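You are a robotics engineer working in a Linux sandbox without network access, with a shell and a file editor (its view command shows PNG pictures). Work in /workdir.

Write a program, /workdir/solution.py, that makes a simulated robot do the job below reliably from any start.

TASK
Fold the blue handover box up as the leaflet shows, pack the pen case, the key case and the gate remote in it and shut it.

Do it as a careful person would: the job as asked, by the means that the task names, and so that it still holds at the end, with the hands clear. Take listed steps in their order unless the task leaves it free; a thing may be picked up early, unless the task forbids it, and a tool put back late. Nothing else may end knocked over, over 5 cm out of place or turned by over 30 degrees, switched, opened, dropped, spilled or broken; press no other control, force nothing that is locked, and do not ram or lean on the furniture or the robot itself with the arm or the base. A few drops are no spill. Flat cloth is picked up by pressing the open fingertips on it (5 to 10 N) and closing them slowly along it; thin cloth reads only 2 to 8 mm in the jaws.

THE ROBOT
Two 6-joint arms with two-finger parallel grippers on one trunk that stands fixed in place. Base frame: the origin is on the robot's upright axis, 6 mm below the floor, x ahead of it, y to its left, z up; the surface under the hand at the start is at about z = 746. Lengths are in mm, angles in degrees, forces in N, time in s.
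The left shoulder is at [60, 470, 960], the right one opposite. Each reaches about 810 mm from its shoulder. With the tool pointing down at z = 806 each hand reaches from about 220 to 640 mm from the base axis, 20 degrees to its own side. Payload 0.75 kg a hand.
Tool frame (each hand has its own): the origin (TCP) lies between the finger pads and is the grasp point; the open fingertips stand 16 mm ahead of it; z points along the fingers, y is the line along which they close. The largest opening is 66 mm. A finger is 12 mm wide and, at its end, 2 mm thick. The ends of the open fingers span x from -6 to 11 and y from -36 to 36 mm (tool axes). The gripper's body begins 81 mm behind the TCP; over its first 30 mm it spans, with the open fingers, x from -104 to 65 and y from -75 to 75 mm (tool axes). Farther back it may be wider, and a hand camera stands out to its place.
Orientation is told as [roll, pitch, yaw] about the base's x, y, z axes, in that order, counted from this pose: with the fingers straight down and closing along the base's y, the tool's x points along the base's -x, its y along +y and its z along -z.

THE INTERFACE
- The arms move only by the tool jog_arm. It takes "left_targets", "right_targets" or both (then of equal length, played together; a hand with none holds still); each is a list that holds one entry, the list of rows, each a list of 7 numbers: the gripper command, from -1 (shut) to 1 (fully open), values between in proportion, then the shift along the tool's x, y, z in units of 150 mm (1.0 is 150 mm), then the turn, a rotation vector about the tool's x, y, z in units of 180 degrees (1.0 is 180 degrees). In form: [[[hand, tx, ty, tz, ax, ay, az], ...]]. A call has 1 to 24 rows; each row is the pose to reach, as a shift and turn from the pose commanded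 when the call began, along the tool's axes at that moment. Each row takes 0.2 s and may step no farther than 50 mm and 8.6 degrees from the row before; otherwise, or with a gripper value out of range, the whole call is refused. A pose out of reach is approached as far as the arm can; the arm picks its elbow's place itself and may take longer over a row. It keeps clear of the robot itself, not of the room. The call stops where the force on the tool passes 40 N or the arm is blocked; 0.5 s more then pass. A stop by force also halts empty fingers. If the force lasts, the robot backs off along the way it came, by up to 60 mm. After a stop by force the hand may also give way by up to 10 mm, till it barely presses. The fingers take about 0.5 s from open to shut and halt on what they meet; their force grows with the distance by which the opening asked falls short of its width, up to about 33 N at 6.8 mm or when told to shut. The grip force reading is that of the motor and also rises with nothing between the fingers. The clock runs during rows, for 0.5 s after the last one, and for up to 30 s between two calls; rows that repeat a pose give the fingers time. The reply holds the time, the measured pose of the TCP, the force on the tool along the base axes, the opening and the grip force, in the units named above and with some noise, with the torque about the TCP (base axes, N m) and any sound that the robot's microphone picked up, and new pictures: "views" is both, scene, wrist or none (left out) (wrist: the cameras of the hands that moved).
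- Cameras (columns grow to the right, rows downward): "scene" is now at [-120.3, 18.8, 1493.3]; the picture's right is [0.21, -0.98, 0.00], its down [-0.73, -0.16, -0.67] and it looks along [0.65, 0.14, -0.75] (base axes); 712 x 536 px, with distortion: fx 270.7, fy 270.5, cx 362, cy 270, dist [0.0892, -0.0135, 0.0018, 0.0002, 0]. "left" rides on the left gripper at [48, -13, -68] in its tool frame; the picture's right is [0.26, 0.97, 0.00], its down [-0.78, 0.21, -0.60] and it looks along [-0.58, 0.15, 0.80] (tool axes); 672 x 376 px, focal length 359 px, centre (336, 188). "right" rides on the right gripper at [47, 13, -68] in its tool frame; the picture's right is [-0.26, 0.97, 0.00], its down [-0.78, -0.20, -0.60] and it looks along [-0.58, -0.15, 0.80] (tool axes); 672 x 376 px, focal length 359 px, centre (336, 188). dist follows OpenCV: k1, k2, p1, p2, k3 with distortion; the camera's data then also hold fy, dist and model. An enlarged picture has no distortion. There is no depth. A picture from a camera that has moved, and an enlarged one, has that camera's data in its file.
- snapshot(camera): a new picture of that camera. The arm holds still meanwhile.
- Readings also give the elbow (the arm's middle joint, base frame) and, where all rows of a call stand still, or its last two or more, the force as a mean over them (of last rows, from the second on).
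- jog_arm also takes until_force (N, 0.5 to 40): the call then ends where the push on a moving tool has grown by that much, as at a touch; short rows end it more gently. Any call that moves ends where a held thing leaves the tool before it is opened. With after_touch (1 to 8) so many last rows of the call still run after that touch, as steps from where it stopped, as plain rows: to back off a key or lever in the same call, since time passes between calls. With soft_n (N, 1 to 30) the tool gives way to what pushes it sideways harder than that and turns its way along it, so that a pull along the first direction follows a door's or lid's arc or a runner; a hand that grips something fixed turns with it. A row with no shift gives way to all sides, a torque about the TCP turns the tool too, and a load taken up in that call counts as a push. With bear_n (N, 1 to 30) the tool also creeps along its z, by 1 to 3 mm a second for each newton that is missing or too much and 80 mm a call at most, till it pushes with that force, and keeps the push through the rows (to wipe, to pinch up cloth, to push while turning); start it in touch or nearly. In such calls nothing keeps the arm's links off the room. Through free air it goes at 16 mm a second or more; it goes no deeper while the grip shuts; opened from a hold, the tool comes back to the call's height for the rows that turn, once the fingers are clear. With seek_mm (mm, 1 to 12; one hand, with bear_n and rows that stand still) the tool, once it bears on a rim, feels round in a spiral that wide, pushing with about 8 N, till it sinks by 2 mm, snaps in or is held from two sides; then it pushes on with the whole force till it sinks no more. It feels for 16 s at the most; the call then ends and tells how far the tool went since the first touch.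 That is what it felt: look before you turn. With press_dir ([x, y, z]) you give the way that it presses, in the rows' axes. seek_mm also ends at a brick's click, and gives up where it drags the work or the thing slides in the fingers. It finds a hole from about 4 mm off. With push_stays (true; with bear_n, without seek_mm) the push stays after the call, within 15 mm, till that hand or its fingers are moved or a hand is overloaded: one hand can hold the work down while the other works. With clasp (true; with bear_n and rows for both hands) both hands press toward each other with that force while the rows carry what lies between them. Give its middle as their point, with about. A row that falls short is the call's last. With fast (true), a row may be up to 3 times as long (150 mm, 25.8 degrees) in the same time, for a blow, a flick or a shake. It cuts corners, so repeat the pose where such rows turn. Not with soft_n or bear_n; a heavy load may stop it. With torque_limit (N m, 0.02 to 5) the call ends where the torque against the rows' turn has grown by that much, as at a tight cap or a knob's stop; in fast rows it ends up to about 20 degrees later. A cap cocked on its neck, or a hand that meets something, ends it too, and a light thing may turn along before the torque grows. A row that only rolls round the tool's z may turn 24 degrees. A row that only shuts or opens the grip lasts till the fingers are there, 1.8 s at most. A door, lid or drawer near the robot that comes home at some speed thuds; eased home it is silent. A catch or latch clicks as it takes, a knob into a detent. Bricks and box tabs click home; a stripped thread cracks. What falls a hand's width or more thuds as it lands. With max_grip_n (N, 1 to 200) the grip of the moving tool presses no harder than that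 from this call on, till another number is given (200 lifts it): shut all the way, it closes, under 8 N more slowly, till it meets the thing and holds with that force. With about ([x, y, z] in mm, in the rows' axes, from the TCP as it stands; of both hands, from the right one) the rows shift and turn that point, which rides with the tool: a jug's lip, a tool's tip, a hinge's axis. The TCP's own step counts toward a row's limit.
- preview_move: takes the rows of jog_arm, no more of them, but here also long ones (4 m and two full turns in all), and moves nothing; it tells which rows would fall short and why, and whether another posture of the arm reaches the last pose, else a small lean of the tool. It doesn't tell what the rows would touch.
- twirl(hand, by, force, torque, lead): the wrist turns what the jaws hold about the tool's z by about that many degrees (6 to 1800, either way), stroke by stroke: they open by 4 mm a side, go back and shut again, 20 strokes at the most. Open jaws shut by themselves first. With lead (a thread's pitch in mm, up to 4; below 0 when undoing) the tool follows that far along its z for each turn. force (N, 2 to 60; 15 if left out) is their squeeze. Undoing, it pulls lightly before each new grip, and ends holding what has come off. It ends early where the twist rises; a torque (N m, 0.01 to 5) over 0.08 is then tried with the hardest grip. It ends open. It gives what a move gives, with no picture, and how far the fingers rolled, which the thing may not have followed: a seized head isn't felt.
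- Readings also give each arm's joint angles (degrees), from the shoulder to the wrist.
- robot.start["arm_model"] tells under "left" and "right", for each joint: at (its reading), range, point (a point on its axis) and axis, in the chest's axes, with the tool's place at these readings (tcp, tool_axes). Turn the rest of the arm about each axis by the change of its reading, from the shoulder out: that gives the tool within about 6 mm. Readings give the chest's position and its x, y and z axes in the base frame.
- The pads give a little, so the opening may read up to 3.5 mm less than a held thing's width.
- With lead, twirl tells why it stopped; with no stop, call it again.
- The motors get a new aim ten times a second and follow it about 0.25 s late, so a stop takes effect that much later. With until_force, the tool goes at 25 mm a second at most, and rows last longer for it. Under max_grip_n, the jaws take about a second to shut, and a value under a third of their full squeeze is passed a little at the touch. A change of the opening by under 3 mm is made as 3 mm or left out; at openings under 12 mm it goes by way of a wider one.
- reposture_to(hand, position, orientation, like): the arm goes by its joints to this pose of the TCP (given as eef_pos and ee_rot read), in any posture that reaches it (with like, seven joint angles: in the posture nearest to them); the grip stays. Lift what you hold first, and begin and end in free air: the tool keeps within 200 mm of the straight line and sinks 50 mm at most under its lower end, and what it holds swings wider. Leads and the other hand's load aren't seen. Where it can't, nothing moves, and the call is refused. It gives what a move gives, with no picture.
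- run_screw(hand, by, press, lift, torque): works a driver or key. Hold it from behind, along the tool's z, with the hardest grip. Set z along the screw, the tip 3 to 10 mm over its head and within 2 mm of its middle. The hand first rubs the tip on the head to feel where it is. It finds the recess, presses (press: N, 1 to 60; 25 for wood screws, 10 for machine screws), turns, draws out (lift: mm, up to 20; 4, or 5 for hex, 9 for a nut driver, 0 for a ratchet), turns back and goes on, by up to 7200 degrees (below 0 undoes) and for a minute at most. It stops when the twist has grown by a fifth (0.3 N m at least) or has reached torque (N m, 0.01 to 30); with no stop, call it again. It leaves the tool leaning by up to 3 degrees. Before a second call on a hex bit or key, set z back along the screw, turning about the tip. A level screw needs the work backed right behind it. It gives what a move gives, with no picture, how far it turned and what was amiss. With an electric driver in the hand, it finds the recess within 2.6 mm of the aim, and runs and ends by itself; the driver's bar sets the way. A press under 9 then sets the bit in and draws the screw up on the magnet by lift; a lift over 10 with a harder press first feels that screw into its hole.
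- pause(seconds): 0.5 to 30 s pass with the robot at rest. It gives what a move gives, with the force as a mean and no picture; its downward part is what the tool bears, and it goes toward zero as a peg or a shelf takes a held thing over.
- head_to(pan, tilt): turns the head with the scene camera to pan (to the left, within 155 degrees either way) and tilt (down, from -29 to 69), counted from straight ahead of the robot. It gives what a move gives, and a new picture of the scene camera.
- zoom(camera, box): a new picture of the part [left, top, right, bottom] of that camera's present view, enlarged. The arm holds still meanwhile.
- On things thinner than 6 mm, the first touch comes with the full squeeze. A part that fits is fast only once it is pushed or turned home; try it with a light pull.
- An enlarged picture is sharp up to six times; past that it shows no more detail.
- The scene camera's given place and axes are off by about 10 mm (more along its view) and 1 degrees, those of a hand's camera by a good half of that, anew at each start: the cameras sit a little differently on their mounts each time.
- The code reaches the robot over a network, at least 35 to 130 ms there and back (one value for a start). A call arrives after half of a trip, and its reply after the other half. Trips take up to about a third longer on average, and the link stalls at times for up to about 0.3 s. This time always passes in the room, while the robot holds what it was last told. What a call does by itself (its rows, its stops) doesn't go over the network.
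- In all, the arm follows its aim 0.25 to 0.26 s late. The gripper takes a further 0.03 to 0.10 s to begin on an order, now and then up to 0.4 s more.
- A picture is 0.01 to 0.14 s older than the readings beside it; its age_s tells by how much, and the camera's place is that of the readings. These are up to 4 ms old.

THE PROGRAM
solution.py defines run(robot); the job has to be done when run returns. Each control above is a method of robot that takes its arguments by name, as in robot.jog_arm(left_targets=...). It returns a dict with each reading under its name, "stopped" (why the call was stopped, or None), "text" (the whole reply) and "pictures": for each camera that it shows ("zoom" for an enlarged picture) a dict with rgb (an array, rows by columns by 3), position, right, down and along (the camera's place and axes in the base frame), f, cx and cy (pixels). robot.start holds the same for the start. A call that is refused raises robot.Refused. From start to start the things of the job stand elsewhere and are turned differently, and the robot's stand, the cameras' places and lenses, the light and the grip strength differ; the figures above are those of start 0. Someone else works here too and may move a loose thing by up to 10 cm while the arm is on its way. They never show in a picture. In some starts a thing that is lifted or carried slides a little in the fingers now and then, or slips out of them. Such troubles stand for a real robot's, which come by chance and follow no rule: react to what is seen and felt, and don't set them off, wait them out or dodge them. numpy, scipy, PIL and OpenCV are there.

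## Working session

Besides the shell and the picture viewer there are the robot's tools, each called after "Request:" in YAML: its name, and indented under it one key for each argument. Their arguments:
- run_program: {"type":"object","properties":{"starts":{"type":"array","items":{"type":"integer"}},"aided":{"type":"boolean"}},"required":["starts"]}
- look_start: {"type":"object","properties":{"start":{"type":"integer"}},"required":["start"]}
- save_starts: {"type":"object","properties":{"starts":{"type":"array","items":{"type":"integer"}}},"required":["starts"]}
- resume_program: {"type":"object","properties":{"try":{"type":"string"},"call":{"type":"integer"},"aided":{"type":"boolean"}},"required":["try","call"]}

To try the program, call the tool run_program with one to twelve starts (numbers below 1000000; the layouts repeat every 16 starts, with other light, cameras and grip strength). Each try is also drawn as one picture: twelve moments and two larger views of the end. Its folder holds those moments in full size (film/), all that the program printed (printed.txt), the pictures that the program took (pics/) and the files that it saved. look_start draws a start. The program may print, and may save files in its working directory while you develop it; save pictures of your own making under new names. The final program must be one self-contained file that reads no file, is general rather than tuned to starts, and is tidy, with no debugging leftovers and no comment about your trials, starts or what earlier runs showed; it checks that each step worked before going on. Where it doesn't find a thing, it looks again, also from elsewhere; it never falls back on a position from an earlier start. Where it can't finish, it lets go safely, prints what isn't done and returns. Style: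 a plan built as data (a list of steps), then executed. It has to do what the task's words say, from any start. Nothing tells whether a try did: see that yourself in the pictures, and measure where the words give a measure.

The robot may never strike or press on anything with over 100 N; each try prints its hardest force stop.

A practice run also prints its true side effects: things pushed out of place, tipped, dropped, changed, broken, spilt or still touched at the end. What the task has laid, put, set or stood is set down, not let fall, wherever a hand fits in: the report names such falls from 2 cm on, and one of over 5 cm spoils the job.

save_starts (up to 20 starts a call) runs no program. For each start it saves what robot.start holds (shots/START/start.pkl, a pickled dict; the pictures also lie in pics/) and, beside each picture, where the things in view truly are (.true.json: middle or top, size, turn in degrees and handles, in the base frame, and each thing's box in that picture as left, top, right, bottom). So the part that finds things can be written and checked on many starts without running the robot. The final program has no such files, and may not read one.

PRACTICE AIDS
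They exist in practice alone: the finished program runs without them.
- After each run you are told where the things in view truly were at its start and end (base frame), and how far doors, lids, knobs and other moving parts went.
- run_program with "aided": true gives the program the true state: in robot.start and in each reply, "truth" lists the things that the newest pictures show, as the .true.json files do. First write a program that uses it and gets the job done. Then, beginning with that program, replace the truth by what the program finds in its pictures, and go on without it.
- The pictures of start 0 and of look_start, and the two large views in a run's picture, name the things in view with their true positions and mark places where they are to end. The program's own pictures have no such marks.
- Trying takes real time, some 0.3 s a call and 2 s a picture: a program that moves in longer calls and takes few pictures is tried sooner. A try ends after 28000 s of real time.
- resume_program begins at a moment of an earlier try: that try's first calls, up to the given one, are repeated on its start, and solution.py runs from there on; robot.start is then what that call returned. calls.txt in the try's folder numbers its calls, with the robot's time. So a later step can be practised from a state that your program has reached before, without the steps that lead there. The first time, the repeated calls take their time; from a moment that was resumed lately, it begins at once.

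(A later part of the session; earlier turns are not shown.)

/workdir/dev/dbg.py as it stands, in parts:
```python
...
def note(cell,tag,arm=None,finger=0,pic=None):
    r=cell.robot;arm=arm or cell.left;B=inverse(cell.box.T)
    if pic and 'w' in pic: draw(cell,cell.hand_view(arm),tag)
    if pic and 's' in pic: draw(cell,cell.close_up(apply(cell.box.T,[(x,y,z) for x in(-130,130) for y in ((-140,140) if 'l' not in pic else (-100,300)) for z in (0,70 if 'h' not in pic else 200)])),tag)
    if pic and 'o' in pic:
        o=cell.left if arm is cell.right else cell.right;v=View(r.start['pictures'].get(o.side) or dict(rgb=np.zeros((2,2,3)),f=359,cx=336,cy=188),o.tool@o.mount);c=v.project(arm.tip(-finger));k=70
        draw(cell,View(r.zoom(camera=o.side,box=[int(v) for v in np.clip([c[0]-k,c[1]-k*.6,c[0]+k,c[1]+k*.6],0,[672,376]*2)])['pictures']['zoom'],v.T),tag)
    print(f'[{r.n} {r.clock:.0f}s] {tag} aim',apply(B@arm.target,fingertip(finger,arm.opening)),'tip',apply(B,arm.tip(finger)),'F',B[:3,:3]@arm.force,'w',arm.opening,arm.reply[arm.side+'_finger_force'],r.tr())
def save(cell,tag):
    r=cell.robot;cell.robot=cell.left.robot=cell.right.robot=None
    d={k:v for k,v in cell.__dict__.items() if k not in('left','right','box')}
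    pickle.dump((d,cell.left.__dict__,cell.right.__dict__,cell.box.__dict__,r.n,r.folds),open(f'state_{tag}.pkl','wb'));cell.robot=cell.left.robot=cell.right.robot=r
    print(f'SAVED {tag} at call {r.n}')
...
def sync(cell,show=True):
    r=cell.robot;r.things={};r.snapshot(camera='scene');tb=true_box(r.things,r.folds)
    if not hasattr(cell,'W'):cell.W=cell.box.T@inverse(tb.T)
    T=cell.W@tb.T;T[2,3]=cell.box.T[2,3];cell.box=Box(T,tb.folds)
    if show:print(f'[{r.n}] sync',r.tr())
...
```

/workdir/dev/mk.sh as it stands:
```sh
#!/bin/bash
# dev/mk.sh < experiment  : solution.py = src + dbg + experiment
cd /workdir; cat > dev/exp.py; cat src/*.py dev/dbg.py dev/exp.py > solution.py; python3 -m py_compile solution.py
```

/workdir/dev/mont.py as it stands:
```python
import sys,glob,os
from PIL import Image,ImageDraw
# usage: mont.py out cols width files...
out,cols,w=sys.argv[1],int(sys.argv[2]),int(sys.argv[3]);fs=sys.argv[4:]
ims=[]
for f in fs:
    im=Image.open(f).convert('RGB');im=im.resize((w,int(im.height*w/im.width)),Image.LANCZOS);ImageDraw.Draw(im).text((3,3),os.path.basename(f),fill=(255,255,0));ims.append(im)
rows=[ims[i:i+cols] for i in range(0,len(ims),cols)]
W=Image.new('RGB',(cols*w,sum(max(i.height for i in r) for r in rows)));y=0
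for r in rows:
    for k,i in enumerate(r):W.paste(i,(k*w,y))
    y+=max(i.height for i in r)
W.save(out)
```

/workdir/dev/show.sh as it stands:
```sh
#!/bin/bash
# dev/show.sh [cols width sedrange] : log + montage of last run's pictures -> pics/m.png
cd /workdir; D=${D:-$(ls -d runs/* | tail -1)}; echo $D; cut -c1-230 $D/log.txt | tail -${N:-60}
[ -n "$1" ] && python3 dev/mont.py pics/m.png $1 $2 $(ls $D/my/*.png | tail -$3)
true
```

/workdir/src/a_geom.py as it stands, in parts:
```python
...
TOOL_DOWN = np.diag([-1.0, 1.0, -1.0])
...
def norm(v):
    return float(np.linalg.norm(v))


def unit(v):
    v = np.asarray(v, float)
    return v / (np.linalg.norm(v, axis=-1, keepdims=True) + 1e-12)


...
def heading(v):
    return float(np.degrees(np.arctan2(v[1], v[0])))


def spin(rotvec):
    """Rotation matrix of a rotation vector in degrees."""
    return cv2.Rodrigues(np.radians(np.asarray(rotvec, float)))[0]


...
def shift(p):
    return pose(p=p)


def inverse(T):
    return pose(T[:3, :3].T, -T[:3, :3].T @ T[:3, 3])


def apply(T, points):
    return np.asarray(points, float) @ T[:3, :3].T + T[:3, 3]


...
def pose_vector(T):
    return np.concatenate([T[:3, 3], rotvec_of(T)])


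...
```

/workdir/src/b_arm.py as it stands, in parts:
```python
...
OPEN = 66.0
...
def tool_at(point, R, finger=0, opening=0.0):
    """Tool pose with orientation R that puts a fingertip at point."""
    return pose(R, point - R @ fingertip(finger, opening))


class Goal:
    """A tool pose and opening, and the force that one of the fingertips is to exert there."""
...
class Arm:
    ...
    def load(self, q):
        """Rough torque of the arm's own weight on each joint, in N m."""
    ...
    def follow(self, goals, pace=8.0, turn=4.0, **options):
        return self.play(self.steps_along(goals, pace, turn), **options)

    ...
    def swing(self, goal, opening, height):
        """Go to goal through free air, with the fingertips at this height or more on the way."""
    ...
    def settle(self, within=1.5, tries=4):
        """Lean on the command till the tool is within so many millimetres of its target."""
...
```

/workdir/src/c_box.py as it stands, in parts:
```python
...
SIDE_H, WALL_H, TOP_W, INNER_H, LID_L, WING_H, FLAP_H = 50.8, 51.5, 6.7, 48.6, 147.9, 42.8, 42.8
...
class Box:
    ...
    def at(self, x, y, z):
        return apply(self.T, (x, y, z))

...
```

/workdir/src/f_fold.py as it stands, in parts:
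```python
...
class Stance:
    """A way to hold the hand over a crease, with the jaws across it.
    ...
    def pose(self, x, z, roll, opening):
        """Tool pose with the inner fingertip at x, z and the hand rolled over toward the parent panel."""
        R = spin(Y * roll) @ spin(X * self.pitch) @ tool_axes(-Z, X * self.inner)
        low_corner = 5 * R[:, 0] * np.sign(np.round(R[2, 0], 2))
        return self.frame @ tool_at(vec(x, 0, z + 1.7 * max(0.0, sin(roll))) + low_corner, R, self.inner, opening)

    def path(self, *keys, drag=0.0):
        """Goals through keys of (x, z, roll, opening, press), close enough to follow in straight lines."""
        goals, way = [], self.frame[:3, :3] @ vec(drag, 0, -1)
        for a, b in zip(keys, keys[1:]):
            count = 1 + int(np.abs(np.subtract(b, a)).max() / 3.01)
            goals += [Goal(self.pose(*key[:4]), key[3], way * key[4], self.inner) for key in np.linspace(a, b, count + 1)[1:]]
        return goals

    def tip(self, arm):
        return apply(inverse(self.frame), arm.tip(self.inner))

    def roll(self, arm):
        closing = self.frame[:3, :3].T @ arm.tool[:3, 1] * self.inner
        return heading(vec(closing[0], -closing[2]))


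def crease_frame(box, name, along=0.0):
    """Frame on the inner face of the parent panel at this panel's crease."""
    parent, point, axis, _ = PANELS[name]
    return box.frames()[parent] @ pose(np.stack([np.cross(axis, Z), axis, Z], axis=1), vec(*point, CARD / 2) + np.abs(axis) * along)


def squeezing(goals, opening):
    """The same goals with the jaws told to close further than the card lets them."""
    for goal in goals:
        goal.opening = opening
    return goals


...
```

```bash
cd /workdir
dev/mk.sh <<'E'
def drag(cell,arm,goal,P=10):
    T0=cell.box.T;p=cell.box.at(0,0,1.5)
    R=spin(Z*heading(p-arm.shoulder))@TOOL_DOWN
    H=tool_at(p,R);arm.swing(shift(Z*10)@H,OPEN,cell.table+90)
    arm.follow([Goal(H,OPEN),Goal(H,OPEN,-Z*P)],pace=2);note(cell,'down',arm)
    G=goal@inverse(T0)@H;f=-Z*P+.2*P*unit(G[:3,3]-H[:3,3])*min(1,norm(G[:3,3]-H[:3,3])/30)
    arm.follow([Goal(H,OPEN,f),Goal(G,OPEN,f)],pace=6,turn=2);note(cell,'dragged',arm);print(pose_vector(inverse(arm.target)@arm.tool))
    arm.follow([Goal(G,OPEN,-Z*P*.5),Goal(G,OPEN),Goal(shift(Z*15)@G,OPEN)]);sync(cell);print('err',pose_vector(inverse(goal)@cell.box.T))
@experiment
def run(robot):
  cell=load(robot,'010_start0/state_cal.pkl');a,b=cell.left,cell.right;arm=a
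  sync(cell);z=cell.box.T[2,3]
  drag(cell,a,pose(spin(Z*14),(415,270,z)));drag(cell,a,pose(spin(Z*0),(415,270,z)))
  save(cell,'moved')
  for name,al,length,x0,rolls in ((('side',1),-20,SIDE_H,3,[(8,12,16,20,26,34,44),(14,26,44)]),(('side',-1),0,SIDE_H,8,[(8,12,16,20,26,34,44),(14,26,44)])):
    sync(cell)
    stance=Stance(crease_frame(cell.box,name,al),0,-name[1]);P=30
    x, wide, dip = x0, length + 12, -2.4*50/length
    arm.swing(stance.pose(x, 9, dip, wide), wide, cell.table + 90)
    arm.settle(1.5)
    arm.follow(stance.path((x, 9, dip, wide, 0), (x, 0, dip, wide, 0), (x, 0, dip, wide, 18)), pace=2)
    N=lambda t:note(cell, f'{t} {stance.roll(arm):.1f} o{apply(inverse(stance.frame),arm.tip(-stance.inner))[::2]}', arm, stance.inner)
    N('pressed')
    stance.frame = stance.frame @ shift(Z * np.clip(stance.tip(arm)[2], -3, 3))
    dip += np.clip(dip - stance.roll(arm), -2, 2)
    for rs in rolls:
      arm.follow(squeezing(stance.path((x, 0, dip, wide, 20), (x, 0, dip, length + x+1, P)),length-15),max_grip_n=10);N('near')
      w=arm.opening;r=dip
      for r1 in rs:
        arm.follow(squeezing(stance.path((x, 0, r, w-r*.05, P), (x, 0, r1, w-r1*.05, P),drag=.08), arm.grip),turn=1.5);r=r1;N('roll')
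        if arm.reply['left_finger_force']<2:break
      arm.reply = arm.robot.pause(seconds=4)
      arm.follow(stance.path((x, 0, r, w, P), (x, 0, r - 6, wide, 10), (x, 0, dip, wide, 20)));N('back')
    arm.follow(stance.path((x, 0, dip, wide, 0),(x,40,dip,wide,0)))
E
```

```text
(no output)
```

Request:
resume_program:
  try: "010_start0"
  call: 40
  aided: true

```text
start 0: the program ran to its end; ended at 224 s after 59 calls; force stops 2, the hardest at 54 N; side effects: none; picture: runs/036_start0/film.png
truly, at the start (base frame, mm): blue handover box middle [463.0, 194.0, 748.0], turned -6.0 degrees; pen case middle [538.0, -149.0, 761.0], turned -81.0 degrees; blue handover box inside top [464.0, 196.0, 749.0], turned -6.0 degrees; key case middle [408.0, -139.0, 761.0], turned -78.0 degrees; gate remote middle [477.0, -176.0, 760.0], turned -90.0 degrees; blue handover box left front ear middle [333.0, 103.0, 748.0], turned to -0.0 degrees (shut 90.0, open 0.0); blue handover box left side middle [344.0, 207.0, 748.0], turned to 0.0 degrees (shut 90.0, open 0.0); handover goods tray middle [475.0, -156.0, 751.0], turned -83.0 degrees; blue handover box front wall middle [452.0, 90.0, 748.0], turned to -0.0 degrees (shut 90.0, open 0.0); blue handover box wall top middle [449.0, 61.0, 748.0], turned to -0.0 degrees (shut 90.0, open 0.0); blue handover box left back ear middle [356.0, 311.0, 748.0], turned to 0.0 degrees (shut 90.0, open 0.0); blue handover box inner wall middle [446.0, 33.0, 748.0], turned to -0.0 degrees (shut 90.0, open 0.0); blue handover box back wall middle [475.0, 298.0, 748.0], turned to -0.0 degrees (shut 90.0, open 0.0); blue handover box right front ear middle [571.0, 77.0, 748.0], turned to -0.0 degrees (shut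 90.0, open 0.0); blue handover box right side middle [582.0, 181.0, 748.0], turned to 0.0 degrees (shut 90.0, open 0.0); blue handover box left lid wing middle [377.0, 412.0, 748.0], turned to 0.0 degrees (shut 90.0, open 0.0)
truly, at the end (base frame, mm): blue handover box middle [422.0, 277.0, 748.0], turned -3.0 degrees; blue handover box inside top [422.0, 278.0, 750.0], turned -3.0 degrees; gate remote middle [477.0, -176.0, 760.0], turned -90.0 degrees; blue handover box left back ear middle [314.0, 386.0, 765.0], turned to 0.0 degrees (shut 90.0, open 0.0); blue handover box back wall middle [427.0, 381.0, 748.0], turned to -0.0 degrees (shut 90.0, open 0.0); blue handover box left lid wing middle [323.0, 489.0, 748.0], turned to 0.0 degrees (shut 90.0, open 0.0); blue handover box lid middle [432.0, 481.0, 748.0], turned to 0.0 degrees (shut 90.0, open 0.0); blue handover box right lid wing middle [541.0, 479.0, 748.0], turned to 0.0 degrees (shut 90.0, open 0.0); blue handover box lid flap middle [437.0, 576.0, 748.0], turned to 0.0 degrees (shut 90.0, open 0.0)
truly, parts that move: blue handover box left front ear turns from 90 (shut) to 0 (open) degrees: -0 at the start, -0 to -0 on the way, 0 at the end; blue handover box left side turns from 90 (shut) to 0 (open) degrees: 0 at the start, 0 to 75.4 on the way, 41.1 at the end; blue handover box front wall turns from 90 (shut) to 0 (open) degrees: -0 at the start, -0 to 0.1 on the way, 0 at the end; blue handover box wall top turns from 90 (shut) to 0 (open) degrees: -0 at the start, -0 to -0 on the way, -0 at the end; blue handover box left back ear turns from 90 (shut) to 0 (open) degrees: 0 at the start, 0 to 0 on the way, 0 at the end; blue handover box inner wall turns from 90 (shut) to 0 (open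) degrees: -0 at the start, -0 to -0 on the way, -0 at the end; blue handover box back wall turns from 90 (shut) to 0 (open) degrees: -0 at the start, -0 to -0 on the way, -0 at the end; blue handover box right front ear turns from 90 (shut) to 0 (open) degrees: -0 at the start, -0 to -0 on the way, -0 at the end
```

```bash
cd /workdir && dev/show.sh | sed 's/aim \[[^]]*\]//'
```

```text
runs/036_start0
[41] sync box[463, 194, 748],-6,t0 
[44 95s] down  tip [-1.6 -1.2  2.4] F [-4.9  2.  14.5] w 66.0 0.0 box[463, 194, 748],-6,t0 
[45 99s] dragged  tip [-52.8  79.8   2.3] F [ 4.6 -5.   6. ] w 66.0 0.0 box[434, 268, 748],-6,t0 
[-1.  -3.5 -0.8 -0.2  0.1  0.4]
[47] sync box[434, 269, 748],-6,t0 
err [ 10.6 -16.6   0.    0.    0.  -20.2]
[49 106s] down  tip [-0.4 -0.5  2.4] F [-0.7  1.8 12.1] w 66.0 0.1 box[434, 269, 748],-6,t0 
[50 108s] dragged  tip [-14.3  10.3   2.5] F [ 7.1 -3.2  5.3] w 66.0 0.1 box[423, 279, 748],-5,t0 
[-1.7 -1.2 -1.1  0.1 -0.4  1.1]
[52] sync box[422, 279, 748],-5,t0 
err [ 2.6 -3.3  0.   0.   0.  -5.3]
SAVED moved at call 52
[53] sync box[422, 279, 748],-5,t0 
[57 119s] pressed -1.8 o[-62.7  -1.1]  tip [ 93.3 -20.6   2.4] F [ 2.6 -1.2 20.9] w 63.4 0.8 box[422, 279, 748],-5,t0 
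[58 121s] near -2.3 o[-52.   -2.2]  tip [ 93.3 -20.7   2.4] F [ 8.1 -3.3 24.2] w 52.8 9.4 box[422, 279, 748],-5,t0 R=0.4
[59 124s] roll 8.1 o[-49.7   7.8]  tip [ 92.1 -20.2   2.8] F [13.4 -2.7 22.2] w 52.1 9.7 box[421, 279, 748],-5,t0 R=11.4
[60 125s] roll 11.7 o[-47.6  11. ]  tip [ 90.6 -19.8   2.8] F [14.2 -3.5 22.2] w 52.1 8.4 box[420, 279, 748],-4,t0 R=15.1
[61 126s] roll 15.4 o[-45.8  14.2]  tip [ 89.6 -19.7   2.8] F [13.  -2.6 24. ] w 52.1 9.5 box[419, 279, 748],-4,t0 R=19.0
[62 128s] roll 19.4 o[-43.8  17.8]  tip [ 88.9 -19.6   3. ] F [13.7 -3.2 22.4] w 51.8 7.9 box[418, 279, 748],-4,t0 R=23.2
[63 130s] roll 25.2 o[-41.   22.7]  tip [ 88.4 -19.4   3.2] F [14.8 -3.7 23.1] w 51.5 8.6 box[418, 279, 748],-4,t0 R=29.3
[64 132s] roll 33.2 o[-36.6  28.8]  tip [ 87.8 -19.3   3.1] F [ 8.5 -1.8 25. ] w 51.2 9.4 box[417, 279, 748],-4,t0 R=37.8
[65 135s] roll 42.7 o[-30.2  33.6]  tip [ 88.3 -19.3   2.9] F [ 7.4 -0.4 32.9] w 48.8 8.5 box[416, 278, 748],-3,t0 R=46.2
[67 144s] back -2.5 o[-59.8  -2.7]  tip [ 90.4 -20.1   2.4] F [-8.5  2.7 21.7] w 63.4 1.9 box[416, 278, 748],-3,t0 R=22.9
[68 146s] near -2.9 o[-46.4  -2.4]  tip [ 92.6 -20.4   2.3] F [ 1.9 -1.8 28.7] w 47.9 2.3 box[418, 278, 748],-3,t0 R=20.9
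[69 149s] roll 13.8 o[-40.   10.9]  tip [ 91.4 -21.9   2.8] F [14.  -3.8 22.4] w 43.9 8.8 box[417, 278, 748],-3,t0 R=38.1
[70 152s] roll 25.3 o[-35.1  19.2]  tip [ 89.6 -21.9   3. ] F [14.  -4.3 23.7] w 43.6 9.4 box[416, 278, 748],-3,t0 R=50.3
[71 155s] roll 42.7 o[-24.9  29.6]  tip [ 87.6 -22.    3.1] F [ 4.5 -0.8 33.4] w 42.6 8.4 box[415, 278, 748],-3,t0 R=68.5
  TXT 73 stopped in row 2 (left hand): the force on the tool passed its limit at 54 N (the readings are from after the stop); the commanded pose is now the measured one
[73 161s] back 43.4 o[-29.9  36.1]  tip [ 86.7 -22.2   3.3] F [-2.  -0.3  4.4] w 51.2 0.0 box[415, 278, 748],-3,t0 R=37.4
[76] sync box[414, 279, 748],-3,t0 R=37.4
[82 179s] pressed -2.8 o[-53.1  -2.4]  tip [-83.8  -0.7   2.1] F [-0.1  1.4 16.8] w 63.4 0.7 box[414, 279, 748],-3,t0 R=37.4
[83 180s] near -1.9 o[-49.8  -2. ]  tip [-84.2  -0.6   2.1] F [-4.3  4.2 29.2] w 59.7 9.3 box[413, 279, 748],-3,t0 L=1.0 R=37.4
[84 183s] roll 7.7 o[-48.5   8.2]  tip [-83.9  -0.8   2.4] F [-7.3  1.6 27.8] w 59.1 9.7 box[413, 279, 748],-3,t0 L=12.3 R=37.4
[85 184s] roll 11.4 o[-47.8  11.8]  tip [-84.2  -0.7   2.3] F [-6.6  1.6 26.2] w 58.7 8.3 box[413, 279, 748],-3,t0 L=16.7 R=37.4
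[86 186s] roll 15.3 o[-46.3  15.8]  tip [-84.   -0.8   2.5] F [-8.6  0.5 27.8] w 58.4 8.7 box[414, 278, 748],-3,t0 L=21.2 R=37.4
[87 188s] roll 19.0 o[-44.8  19.2]  tip [-83.9  -0.8   2.5] F [-9.9  2.  28.7] w 58.1 8.7 box[414, 278, 748],-3,t0 L=25.4 R=37.4
[88 189s] roll 24.7 o[-41.7  24.5]  tip [-83.6  -0.9   2.6] F [-9.9 -0.5 30.1] w 57.4 8.2 box[414, 278, 748],-3,t0 L=32.1 R=37.4
[89 192s] roll 32.6 o[-36.9  31.2]  tip [-83.4  -0.8   2.9] F [-10.3  -0.9  31.1] w 56.4 9.8 box[414, 278, 748],-3,t0 L=41.2 R=37.4
[90 194s] roll 42.0 o[-29.9  37.6]  tip [-83.5  -1.1   3.2] F [-9.5 -2.6 31.5] w 54.5 8.3 box[414, 278, 748],-3,t0 L=51.7 R=37.4
[92 204s] back -1.9 o[-53.   -1.9]  tip [-83.6  -0.5   2.3] F [ 4.3 -1.9  8.9] w 63.4 1.6 box[415, 278, 748],-3,t0 L=26.3 R=37.4
[93 205s] near -1.9 o[-45.5  -1.7]  tip [-87.7  -0.1   2.2] F [ 1.5 -1.  21. ] w 51.8 8.3 box[411, 278, 748],-4,t0 L=26.4 R=37.4
[94 209s] roll 13.5 o[-40.5  11.7]  tip [-87.1  -0.4   2.4] F [-10.    1.8  28.4] w 48.8 7.8 box[411, 278, 748],-4,t0 L=46.4 R=37.4
[95 212s] roll 24.5 o[-29.2  16.8]  tip [-87.2  -0.4   2.5] F [-6.5 -1.1 25.8] w 39.6 1.6 box[411, 277, 748],-4,t0 L=71.5 R=37.4
  TXT 97 stopped in row 2 (left hand): the force on the tool passed its limit at 53 N (the readings are from after the stop); the commanded pose is now the measured one
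[97 217s] back 26.0 o[-39.9  23.7]  tip [-86.5  -0.7   2.7] F [-1.4  0.4  9. ] w 52.8 0.0 box[412, 277, 748],-4,t0 L=48.5 R=37.4
```

```bash
cd /workdir && wc -l src/*.py dev/*.py
```

```text
   97 src/a_geom.py
  242 src/b_arm.py
  116 src/c_box.py
  147 src/d_vision.py
  121 src/e_cell.py
   80 src/f_fold.py
   95 dev/dbg.py
   34 dev/exp.py
   55 dev/fingerfit.py
   66 dev/flatfit.py
   36 dev/kinfit.py
   50 dev/lib0.py
   19 dev/maps.py
   13 dev/mont.py
   11 dev/off.py
   16 dev/rect.py
   15 dev/servo.py
   20 dev/sub.py
 1233 total
```

```bash
cd /workdir && cat src/a_geom.py src/b_arm.py
```

```text
import cv2
import numpy as np
from scipy.optimize import least_squares
from scipy.spatial.transform import Rotation

# ---------------------------------------------------------------- poses

X, Y, Z = np.eye(3)
TOOL_DOWN = np.diag([-1.0, 1.0, -1.0])


def vec(*values):
    return np.array(values, float)


def norm(v):
    return float(np.linalg.norm(v))


def unit(v):
    v = np.asarray(v, float)
    return v / (np.linalg.norm(v, axis=-1, keepdims=True) + 1e-12)


def sin(degrees):
    return np.sin(np.radians(degrees))


def cos(degrees):
    return np.cos(np.radians(degrees))


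def wrap(degrees, period=360.0):
    return (degrees + period / 2) % period - period / 2


def heading(v):
    return float(np.degrees(np.arctan2(v[1], v[0])))


def spin(rotvec):
    """Rotation matrix of a rotation vector in degrees."""
    return cv2.Rodrigues(np.radians(np.asarray(rotvec, float)))[0]


def rotvec_of(R):
    return Rotation.from_matrix(R[:3, :3]).as_rotvec(degrees=True)


def pose(R=np.eye(3), p=(0, 0, 0)):
    T = np.eye(4)
    T[:3, :3], T[:3, 3] = R, p
    return T


def shift(p):
    return pose(p=p)


def inverse(T):
    return pose(T[:3, :3].T, -T[:3, :3].T @ T[:3, 3])


def apply(T, points):
    return np.asarray(points, float) @ T[:3, :3].T + T[:3, 3]


def about(point, axis, degrees):
    """Turn about the line through point along axis."""
    R = spin(np.asarray(axis, float) * degrees)
    return pose(R, point - R @ point)


def small_pose(v):
    """Pose from a shift in mm and a rotation vector in degrees."""
    return pose(spin(v[3:]), v[:3])


def pose_vector(T):
    return np.concatenate([T[:3, 3], rotvec_of(T)])


def blend(A, B, share):
    return A @ small_pose(pose_vector(inverse(A) @ B) * share)


def tool_axes(along, closing):
    """Tool orientation with the fingers along one direction and the jaws closing along another."""
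    z = unit(along)
    y = unit(closing - z * np.dot(closing, z))
    return np.stack([np.cross(y, z), y, z], axis=1)


def squared(axes):
    """The rotation matrix nearest to rounded axes."""
    u, _, v = np.linalg.svd(axes)
    return u @ v


# ---------------------------------------------------------------- arms

class Trouble(Exception):
    """A step did not work."""


OPEN = 66.0
TIP = vec(4.7, 0.0, 16.0)
JOINT_LOW = vec(-170, -100, 24, -170, 12, -170)
JOINT_HIGH = vec(170, 67, 170, 170, 122, 170)
# A joint rests short of its command by these weights of [weight, way, way * |load|], in degrees.
LAG_GUESS = np.array([[0, 0.15, 0], [-0.155, 0.25, 0.08], [-0.13, 0.15, 0.13],
                      [-0.3, 0.15, 0], [-0.3, 0.25, 0], [0, 0.2, 0]])
LAG_DOUBT = np.array([[0.01, 0.03, 0.01], [0.04, 0.1, 0.03], [0.05, 0.1, 0.04],
                      [0.2, 0.04, 0.05], [0.2, 0.04, 0.05], [0.01, 0.04, 0.01]])
# Degrees by which each joint gives under one newton metre.
GIVE = vec(0.95, 0.216, 0.22, 3.0, 0.7, 3.0)


def fingertip(finger, opening):
    """End of one finger's pad (finger is +1 or -1, or 0 for the middle) in the tool frame."""
    return TIP + Y * finger * opening / 2


def tool_at(point, R, finger=0, opening=0.0):
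    """Tool pose with orientation R that puts a fingertip at point."""
    return pose(R, point - R @ fingertip(finger, opening))


class Goal:
    """A tool pose and opening, and the force that one of the fingertips is to exert there."""

    def __init__(self, T, opening, force=(0, 0, 0), finger=0):
        self.T, self.opening = T, opening
        self.wrench = np.concatenate([force, np.cross(T[:3, :3] @ fingertip(finger, opening), force)])


class Arm:
    """One arm: its kinematics, the errors of its readings, and the lag of its soft joints."""

    def __init__(self, robot, side):
        self.robot, self.side = robot, side
        model = robot.start["arm_model"][side]
        points = np.array(model["point"]) + robot.start["chest position"]
        self.shoulder = points[1]
        upper = points[3] - points[1]
        self.upper = norm(upper)
        self.crook = heading(vec(upper[2], upper @ unit(np.cross(model["axis"][1], Z)))) - model["at"][1]
        self.fore = norm(points[5] - points[3])
        self.hand = norm(np.subtract(model["tcp"], model["point"][5]))
        self.offsets, self.base = np.zeros(6), np.zeros(3)
        self.reply = robot.start
        self.command = pose(squared(np.transpose(model["tool_axes"])), np.add(model["tcp"], robot.start["chest position"]))
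        self.mount = inverse(self.command) @ camera_pose(robot.start["pictures"][side])
        self.signs = np.sign((self.links(self.angles(self.command))[1] * np.delete(model["axis"], 2, axis=0)).sum(1))
        self.aim = self.joints()
        self.way, self.lead, self.trim, self.wrench = np.zeros((4, 6))
        self.grip = OPEN
        self.lag = LAG_GUESS.copy()
        self.lag_cov = np.array([np.diag(d ** 2) for d in LAG_DOUBT])

    def links(self, q):
        """Points and axes of the joints, and the tool pose, as the motors reckon them."""
        turn = spin(Z * q[0])
        elbow = self.shoulder + turn @ spin(Y * (q[1] + self.crook)) @ Z * self.upper
        fore = turn @ spin(Y * (q[1] + q[2])) @ spin(Z * q[3])
        wrist = elbow + fore[:, 2] * self.fore
        R = fore @ spin(Y * q[4]) @ spin(Z * q[5])
        points = np.array([self.shoulder, self.shoulder, elbow, wrist, wrist, wrist])
        axes = np.array([Z, turn[:, 1], turn[:, 1], fore[:, 2], fore[:, 1], R[:, 2]])
        return points, axes, pose(R, wrist + R[:, 2] * self.hand)

    def angles(self, T):
        """Inverse of links."""
        reach = T[:3, 3] - T[:3, 2] * self.hand - self.shoulder
        bend = (reach @ reach - self.upper ** 2 - self.fore ** 2) / (2 * self.upper * self.fore)
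        bend = np.degrees(np.arccos(np.clip(bend, -1, 1)))
        lean = (heading(vec(reach[2], norm(reach[:2])))
                - heading(vec(self.upper + self.fore * cos(bend), self.fore * sin(bend))))
        W = (spin(Z * heading(reach)) @ spin(Y * (lean + bend))).T @ T[:3, :3]
        return vec(heading(reach), lean - self.crook, bend + self.crook, heading(W[:, 2]),
                   heading(vec(W[2, 2], norm(W[:2, 2]))), heading(vec(-W[2, 0], W[2, 1])))

    def load(self, q):
        """Rough torque of the arm's own weight on each joint, in N m."""
        points, axes, T = self.links(q)
        weights = [(1, 7.8, 0.3 * points[1] + 0.7 * points[2]), (2, 7.2, 0.38 * points[2] + 0.62 * points[3]),
                   (5, 7.2, apply(T, (-8, 0, -108)))]
        torque = np.zeros(6)
        for last, newtons, centre in weights:
            torque[:last + 1] += (np.cross(centre - points, -Z * newtons) * axes).sum(1)[:last + 1] / 1000
        return torque

    def joints(self):
        """The joint readings, made finer by the reading of the tool's place."""
        q = self.signs * np.delete(self.reply[self.side + "_joint angles"], 2)
        points, axes, T = self.links(q)
        J = np.radians(np.cross(axes, T[:3, 3] - points))
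        return q + J @ np.linalg.solve(J.T @ J + 6 * np.eye(3), self.reply[self.side + "_eef_pos"] - T[:3, 3])

    def reposture(self, T):
        """Go to a pose by the joints; afterwards the commanded pose is known exactly."""
        turn = Rotation.from_matrix(T[:3, :3] @ TOOL_DOWN).as_euler("xyz", degrees=True)
        self.reply = self.robot.reposture_to(hand=self.side, position=T[:3, 3].tolist(), orientation=turn.tolist())
        self.command, self.aim = T, self.joints()
        self.way, self.trim, self.wrench = np.zeros((3, 6))
        self.lead = self.angles(T) - self.aim

    def true_pose(self, q):
        return shift(self.base) @ self.links(q + self.offsets)[2]

    def solve(self, T):
        return self.angles(shift(-self.base) @ T) - self.offsets

    def margin(self, T):
        """Degrees by which the joints stay inside their range at this pose."""
        q = self.solve(T)
        return min((q - JOINT_LOW).min(), (JOINT_HIGH - q).min())

    @property
    def tool(self):
        return self.true_pose(self.joints())

    @property
    def target(self):
        return self.true_pose(self.aim)

    @property
    def opening(self):
        return self.reply[self.side + "_opening"]

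    @property
    def force(self):
        return np.array(self.reply[self.side + "_contact_force"])

    def tip(self, finger=0):
        return apply(self.tool, fingertip(finger, self.opening))

    def lag_terms(self, q, effort=0.0):
        weight = self.load(q)
        return np.stack([weight, self.way, self.way * np.abs(weight - effort)], axis=1)

    def learn_lag(self):
        """Refine the lag model from where a move through free air came to rest."""
        q = self.joints()
        terms, lags = self.lag_terms(q), self.angles(self.command) - q
        for j in np.flatnonzero(np.abs(self.way) > 0.99):
            gain = self.lag_cov[j] @ terms[j] / (terms[j] @ self.lag_cov[j] @ terms[j] + 0.12 ** 2)
            self.lag[j] += gain * np.clip(lags[j] - self.lag[j] @ terms[j], -0.6, 0.6)
            self.lag_cov[j] -= np.outer(gain, terms[j] @ self.lag_cov[j])

    def steps_along(self, goals, pace, turn):
        """Joint angles, opening and wrench, row by row, along straight lines through goals."""
        steps, T, grip, wrench = [], self.target, self.grip, self.wrench
        for goal in goals:
            if self.margin(goal.T) < -4:
                raise Trouble(f"the {self.side} arm cannot reach its next pose")
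            move = pose_vector(inverse(T) @ goal.T)
            count = max(1, int(np.ceil(max(norm(move[:3]) / pace, norm(move[3:]) / turn))))
            for share in np.arange(1, count + 1) / count:
                steps.append((self.solve(blend(T, goal.T, share)), grip + (goal.opening - grip) * share,
                              wrench + (goal.wrench - wrench) * share))
            T, grip, wrench = goal.T, goal.opening, goal.wrench
        return steps

    def advance(self, step):
        """Move the commanded pose on by a row, ahead of the joints by their lag and give. Returns the lead still owed."""
        q, self.grip, self.wrench = step
        self.way, self.aim = np.clip(self.way + (q - self.aim) / 0.08, -1, 1), q
        points, axes, T = self.links(q)
        effort = (np.cross(axes, T[:3, 3] - points) @ self.wrench[:3] + axes @ self.wrench[3:]) / 1000
        lead = (self.lag * self.lag_terms(q, effort)).sum(1) + GIVE * effort + self.trim
        self.lead = self.lead + np.clip(lead - self.lead, -0.8, 0.8)
        self.command = self.links(q + self.lead)[2]
        return np.abs(lead - self.lead).max()

    def play(self, steps, **options):
        """Run steps. Returns False if the robot stopped short."""
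        steps = list(steps)
        while steps:
            rows, origin = [], inverse(self.command)
            length = 24 if len(steps) > 32 or len(steps) < 23 else len(steps) - 9
            while steps and len(rows) < length:
                if self.advance(steps[0]) < 0.01 or len(steps) > 1:
                    steps.pop(0)
                move = pose_vector(origin @ self.command)
                rows.append([float(np.clip(2 * self.grip / OPEN - 1, -1, 1)), *(move[:3] / 150).tolist(), *(move[3:] / 180).tolist()])
            self.reply = self.robot.jog_arm(**{self.side + "_targets": [rows]}, **options)
            servo_log(self, options)  #DEV
            if self.reply["stopped"] or "commanded pose" in self.reply["text"]:
                self.aim = self.joints()
                self.way, self.lead, self.trim, self.wrench = np.zeros((4, 6))
                self.command = self.links(self.aim)[2]
                return False
        return True

    def follow(self, goals, pace=8.0, turn=4.0, **options):
        return self.play(self.steps_along(goals, pace, turn), **options)

    def move(self, T, opening=None, pace=8.0, turn=4.0, **options):
        return self.follow([Goal(T, self.grip if opening is None else opening)], pace, turn, **options)

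    def jaws(self, opening, rows=2, **options):
        return self.play([(self.aim, opening, self.wrench)] * rows, **options)

    def swing(self, goal, opening, height):
        """Go to goal through free air, with the fingertips at this height or more on the way."""
        def raised(T):
            T = shift(Z * max(0.0, height + 25 - T[2, 3])) @ T
            reach = T[:3, 3] - T[:3, 2] * self.hand - self.shoulder
            return shift(-unit(reach * (1, 1, 0)) * 1.1 * max(0.0, norm(reach) - self.upper - self.fore + 6)) @ T

        start, end = raised(self.target), raised(goal)
        self.trim, self.wrench = np.zeros((2, 6))
        steps = self.steps_along([Goal(start, self.grip)], 25, 6)
        q0, q1 = self.solve(start), self.solve(end)
        fine = [self.true_pose(q0 + (q1 - q0) * share) for share in np.linspace(0, 1, 21)]
        moves = [pose_vector(inverse(a) @ b) for a, b in zip(fine, fine[1:])]
        count = 1 + int(20 * max(max(norm(m[:3]) / 36, norm(m[3:]) / 6.5) for m in moves))
        for share in np.arange(1, count + 1) / count:
            T = raised(self.true_pose(q0 + (q1 - q0) * share))
            steps.append((self.solve(T), self.grip + (opening - self.grip) * share, self.wrench))
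        count = 2 + int((end[2, 3] - goal[2, 3]) / 16)
        steps += [(self.solve(blend(end, goal, sin(90 * share))), opening, self.wrench) for share in np.arange(1, count + 1) / count]
        if self.margin(goal) < -4 or not self.play(steps + steps[-1:]):
            raise Trouble(f"the {self.side} arm did not get to its next pose")
        self.learn_lag()

    def settle(self, within=1.5, tries=4):
        """Lean on the command till the tool is within so many millimetres of its target."""
        for _ in range(tries):
            miss = pose_vector(inverse(self.target) @ self.tool)
            print('   settle', self.side, miss) if VERBOSE else 0  #DEV
            if norm(miss[:3]) < within and norm(miss[3:]) < within / 2:
                return
            short = self.aim - self.joints()
            against = short * self.way < -0.08
            self.way = np.where(against, np.sign(short) * 0.5, self.way)
            self.trim = self.trim + np.where(against, 0, np.clip(short, -2, 2))
            self.jaws(self.grip, rows=1)
```

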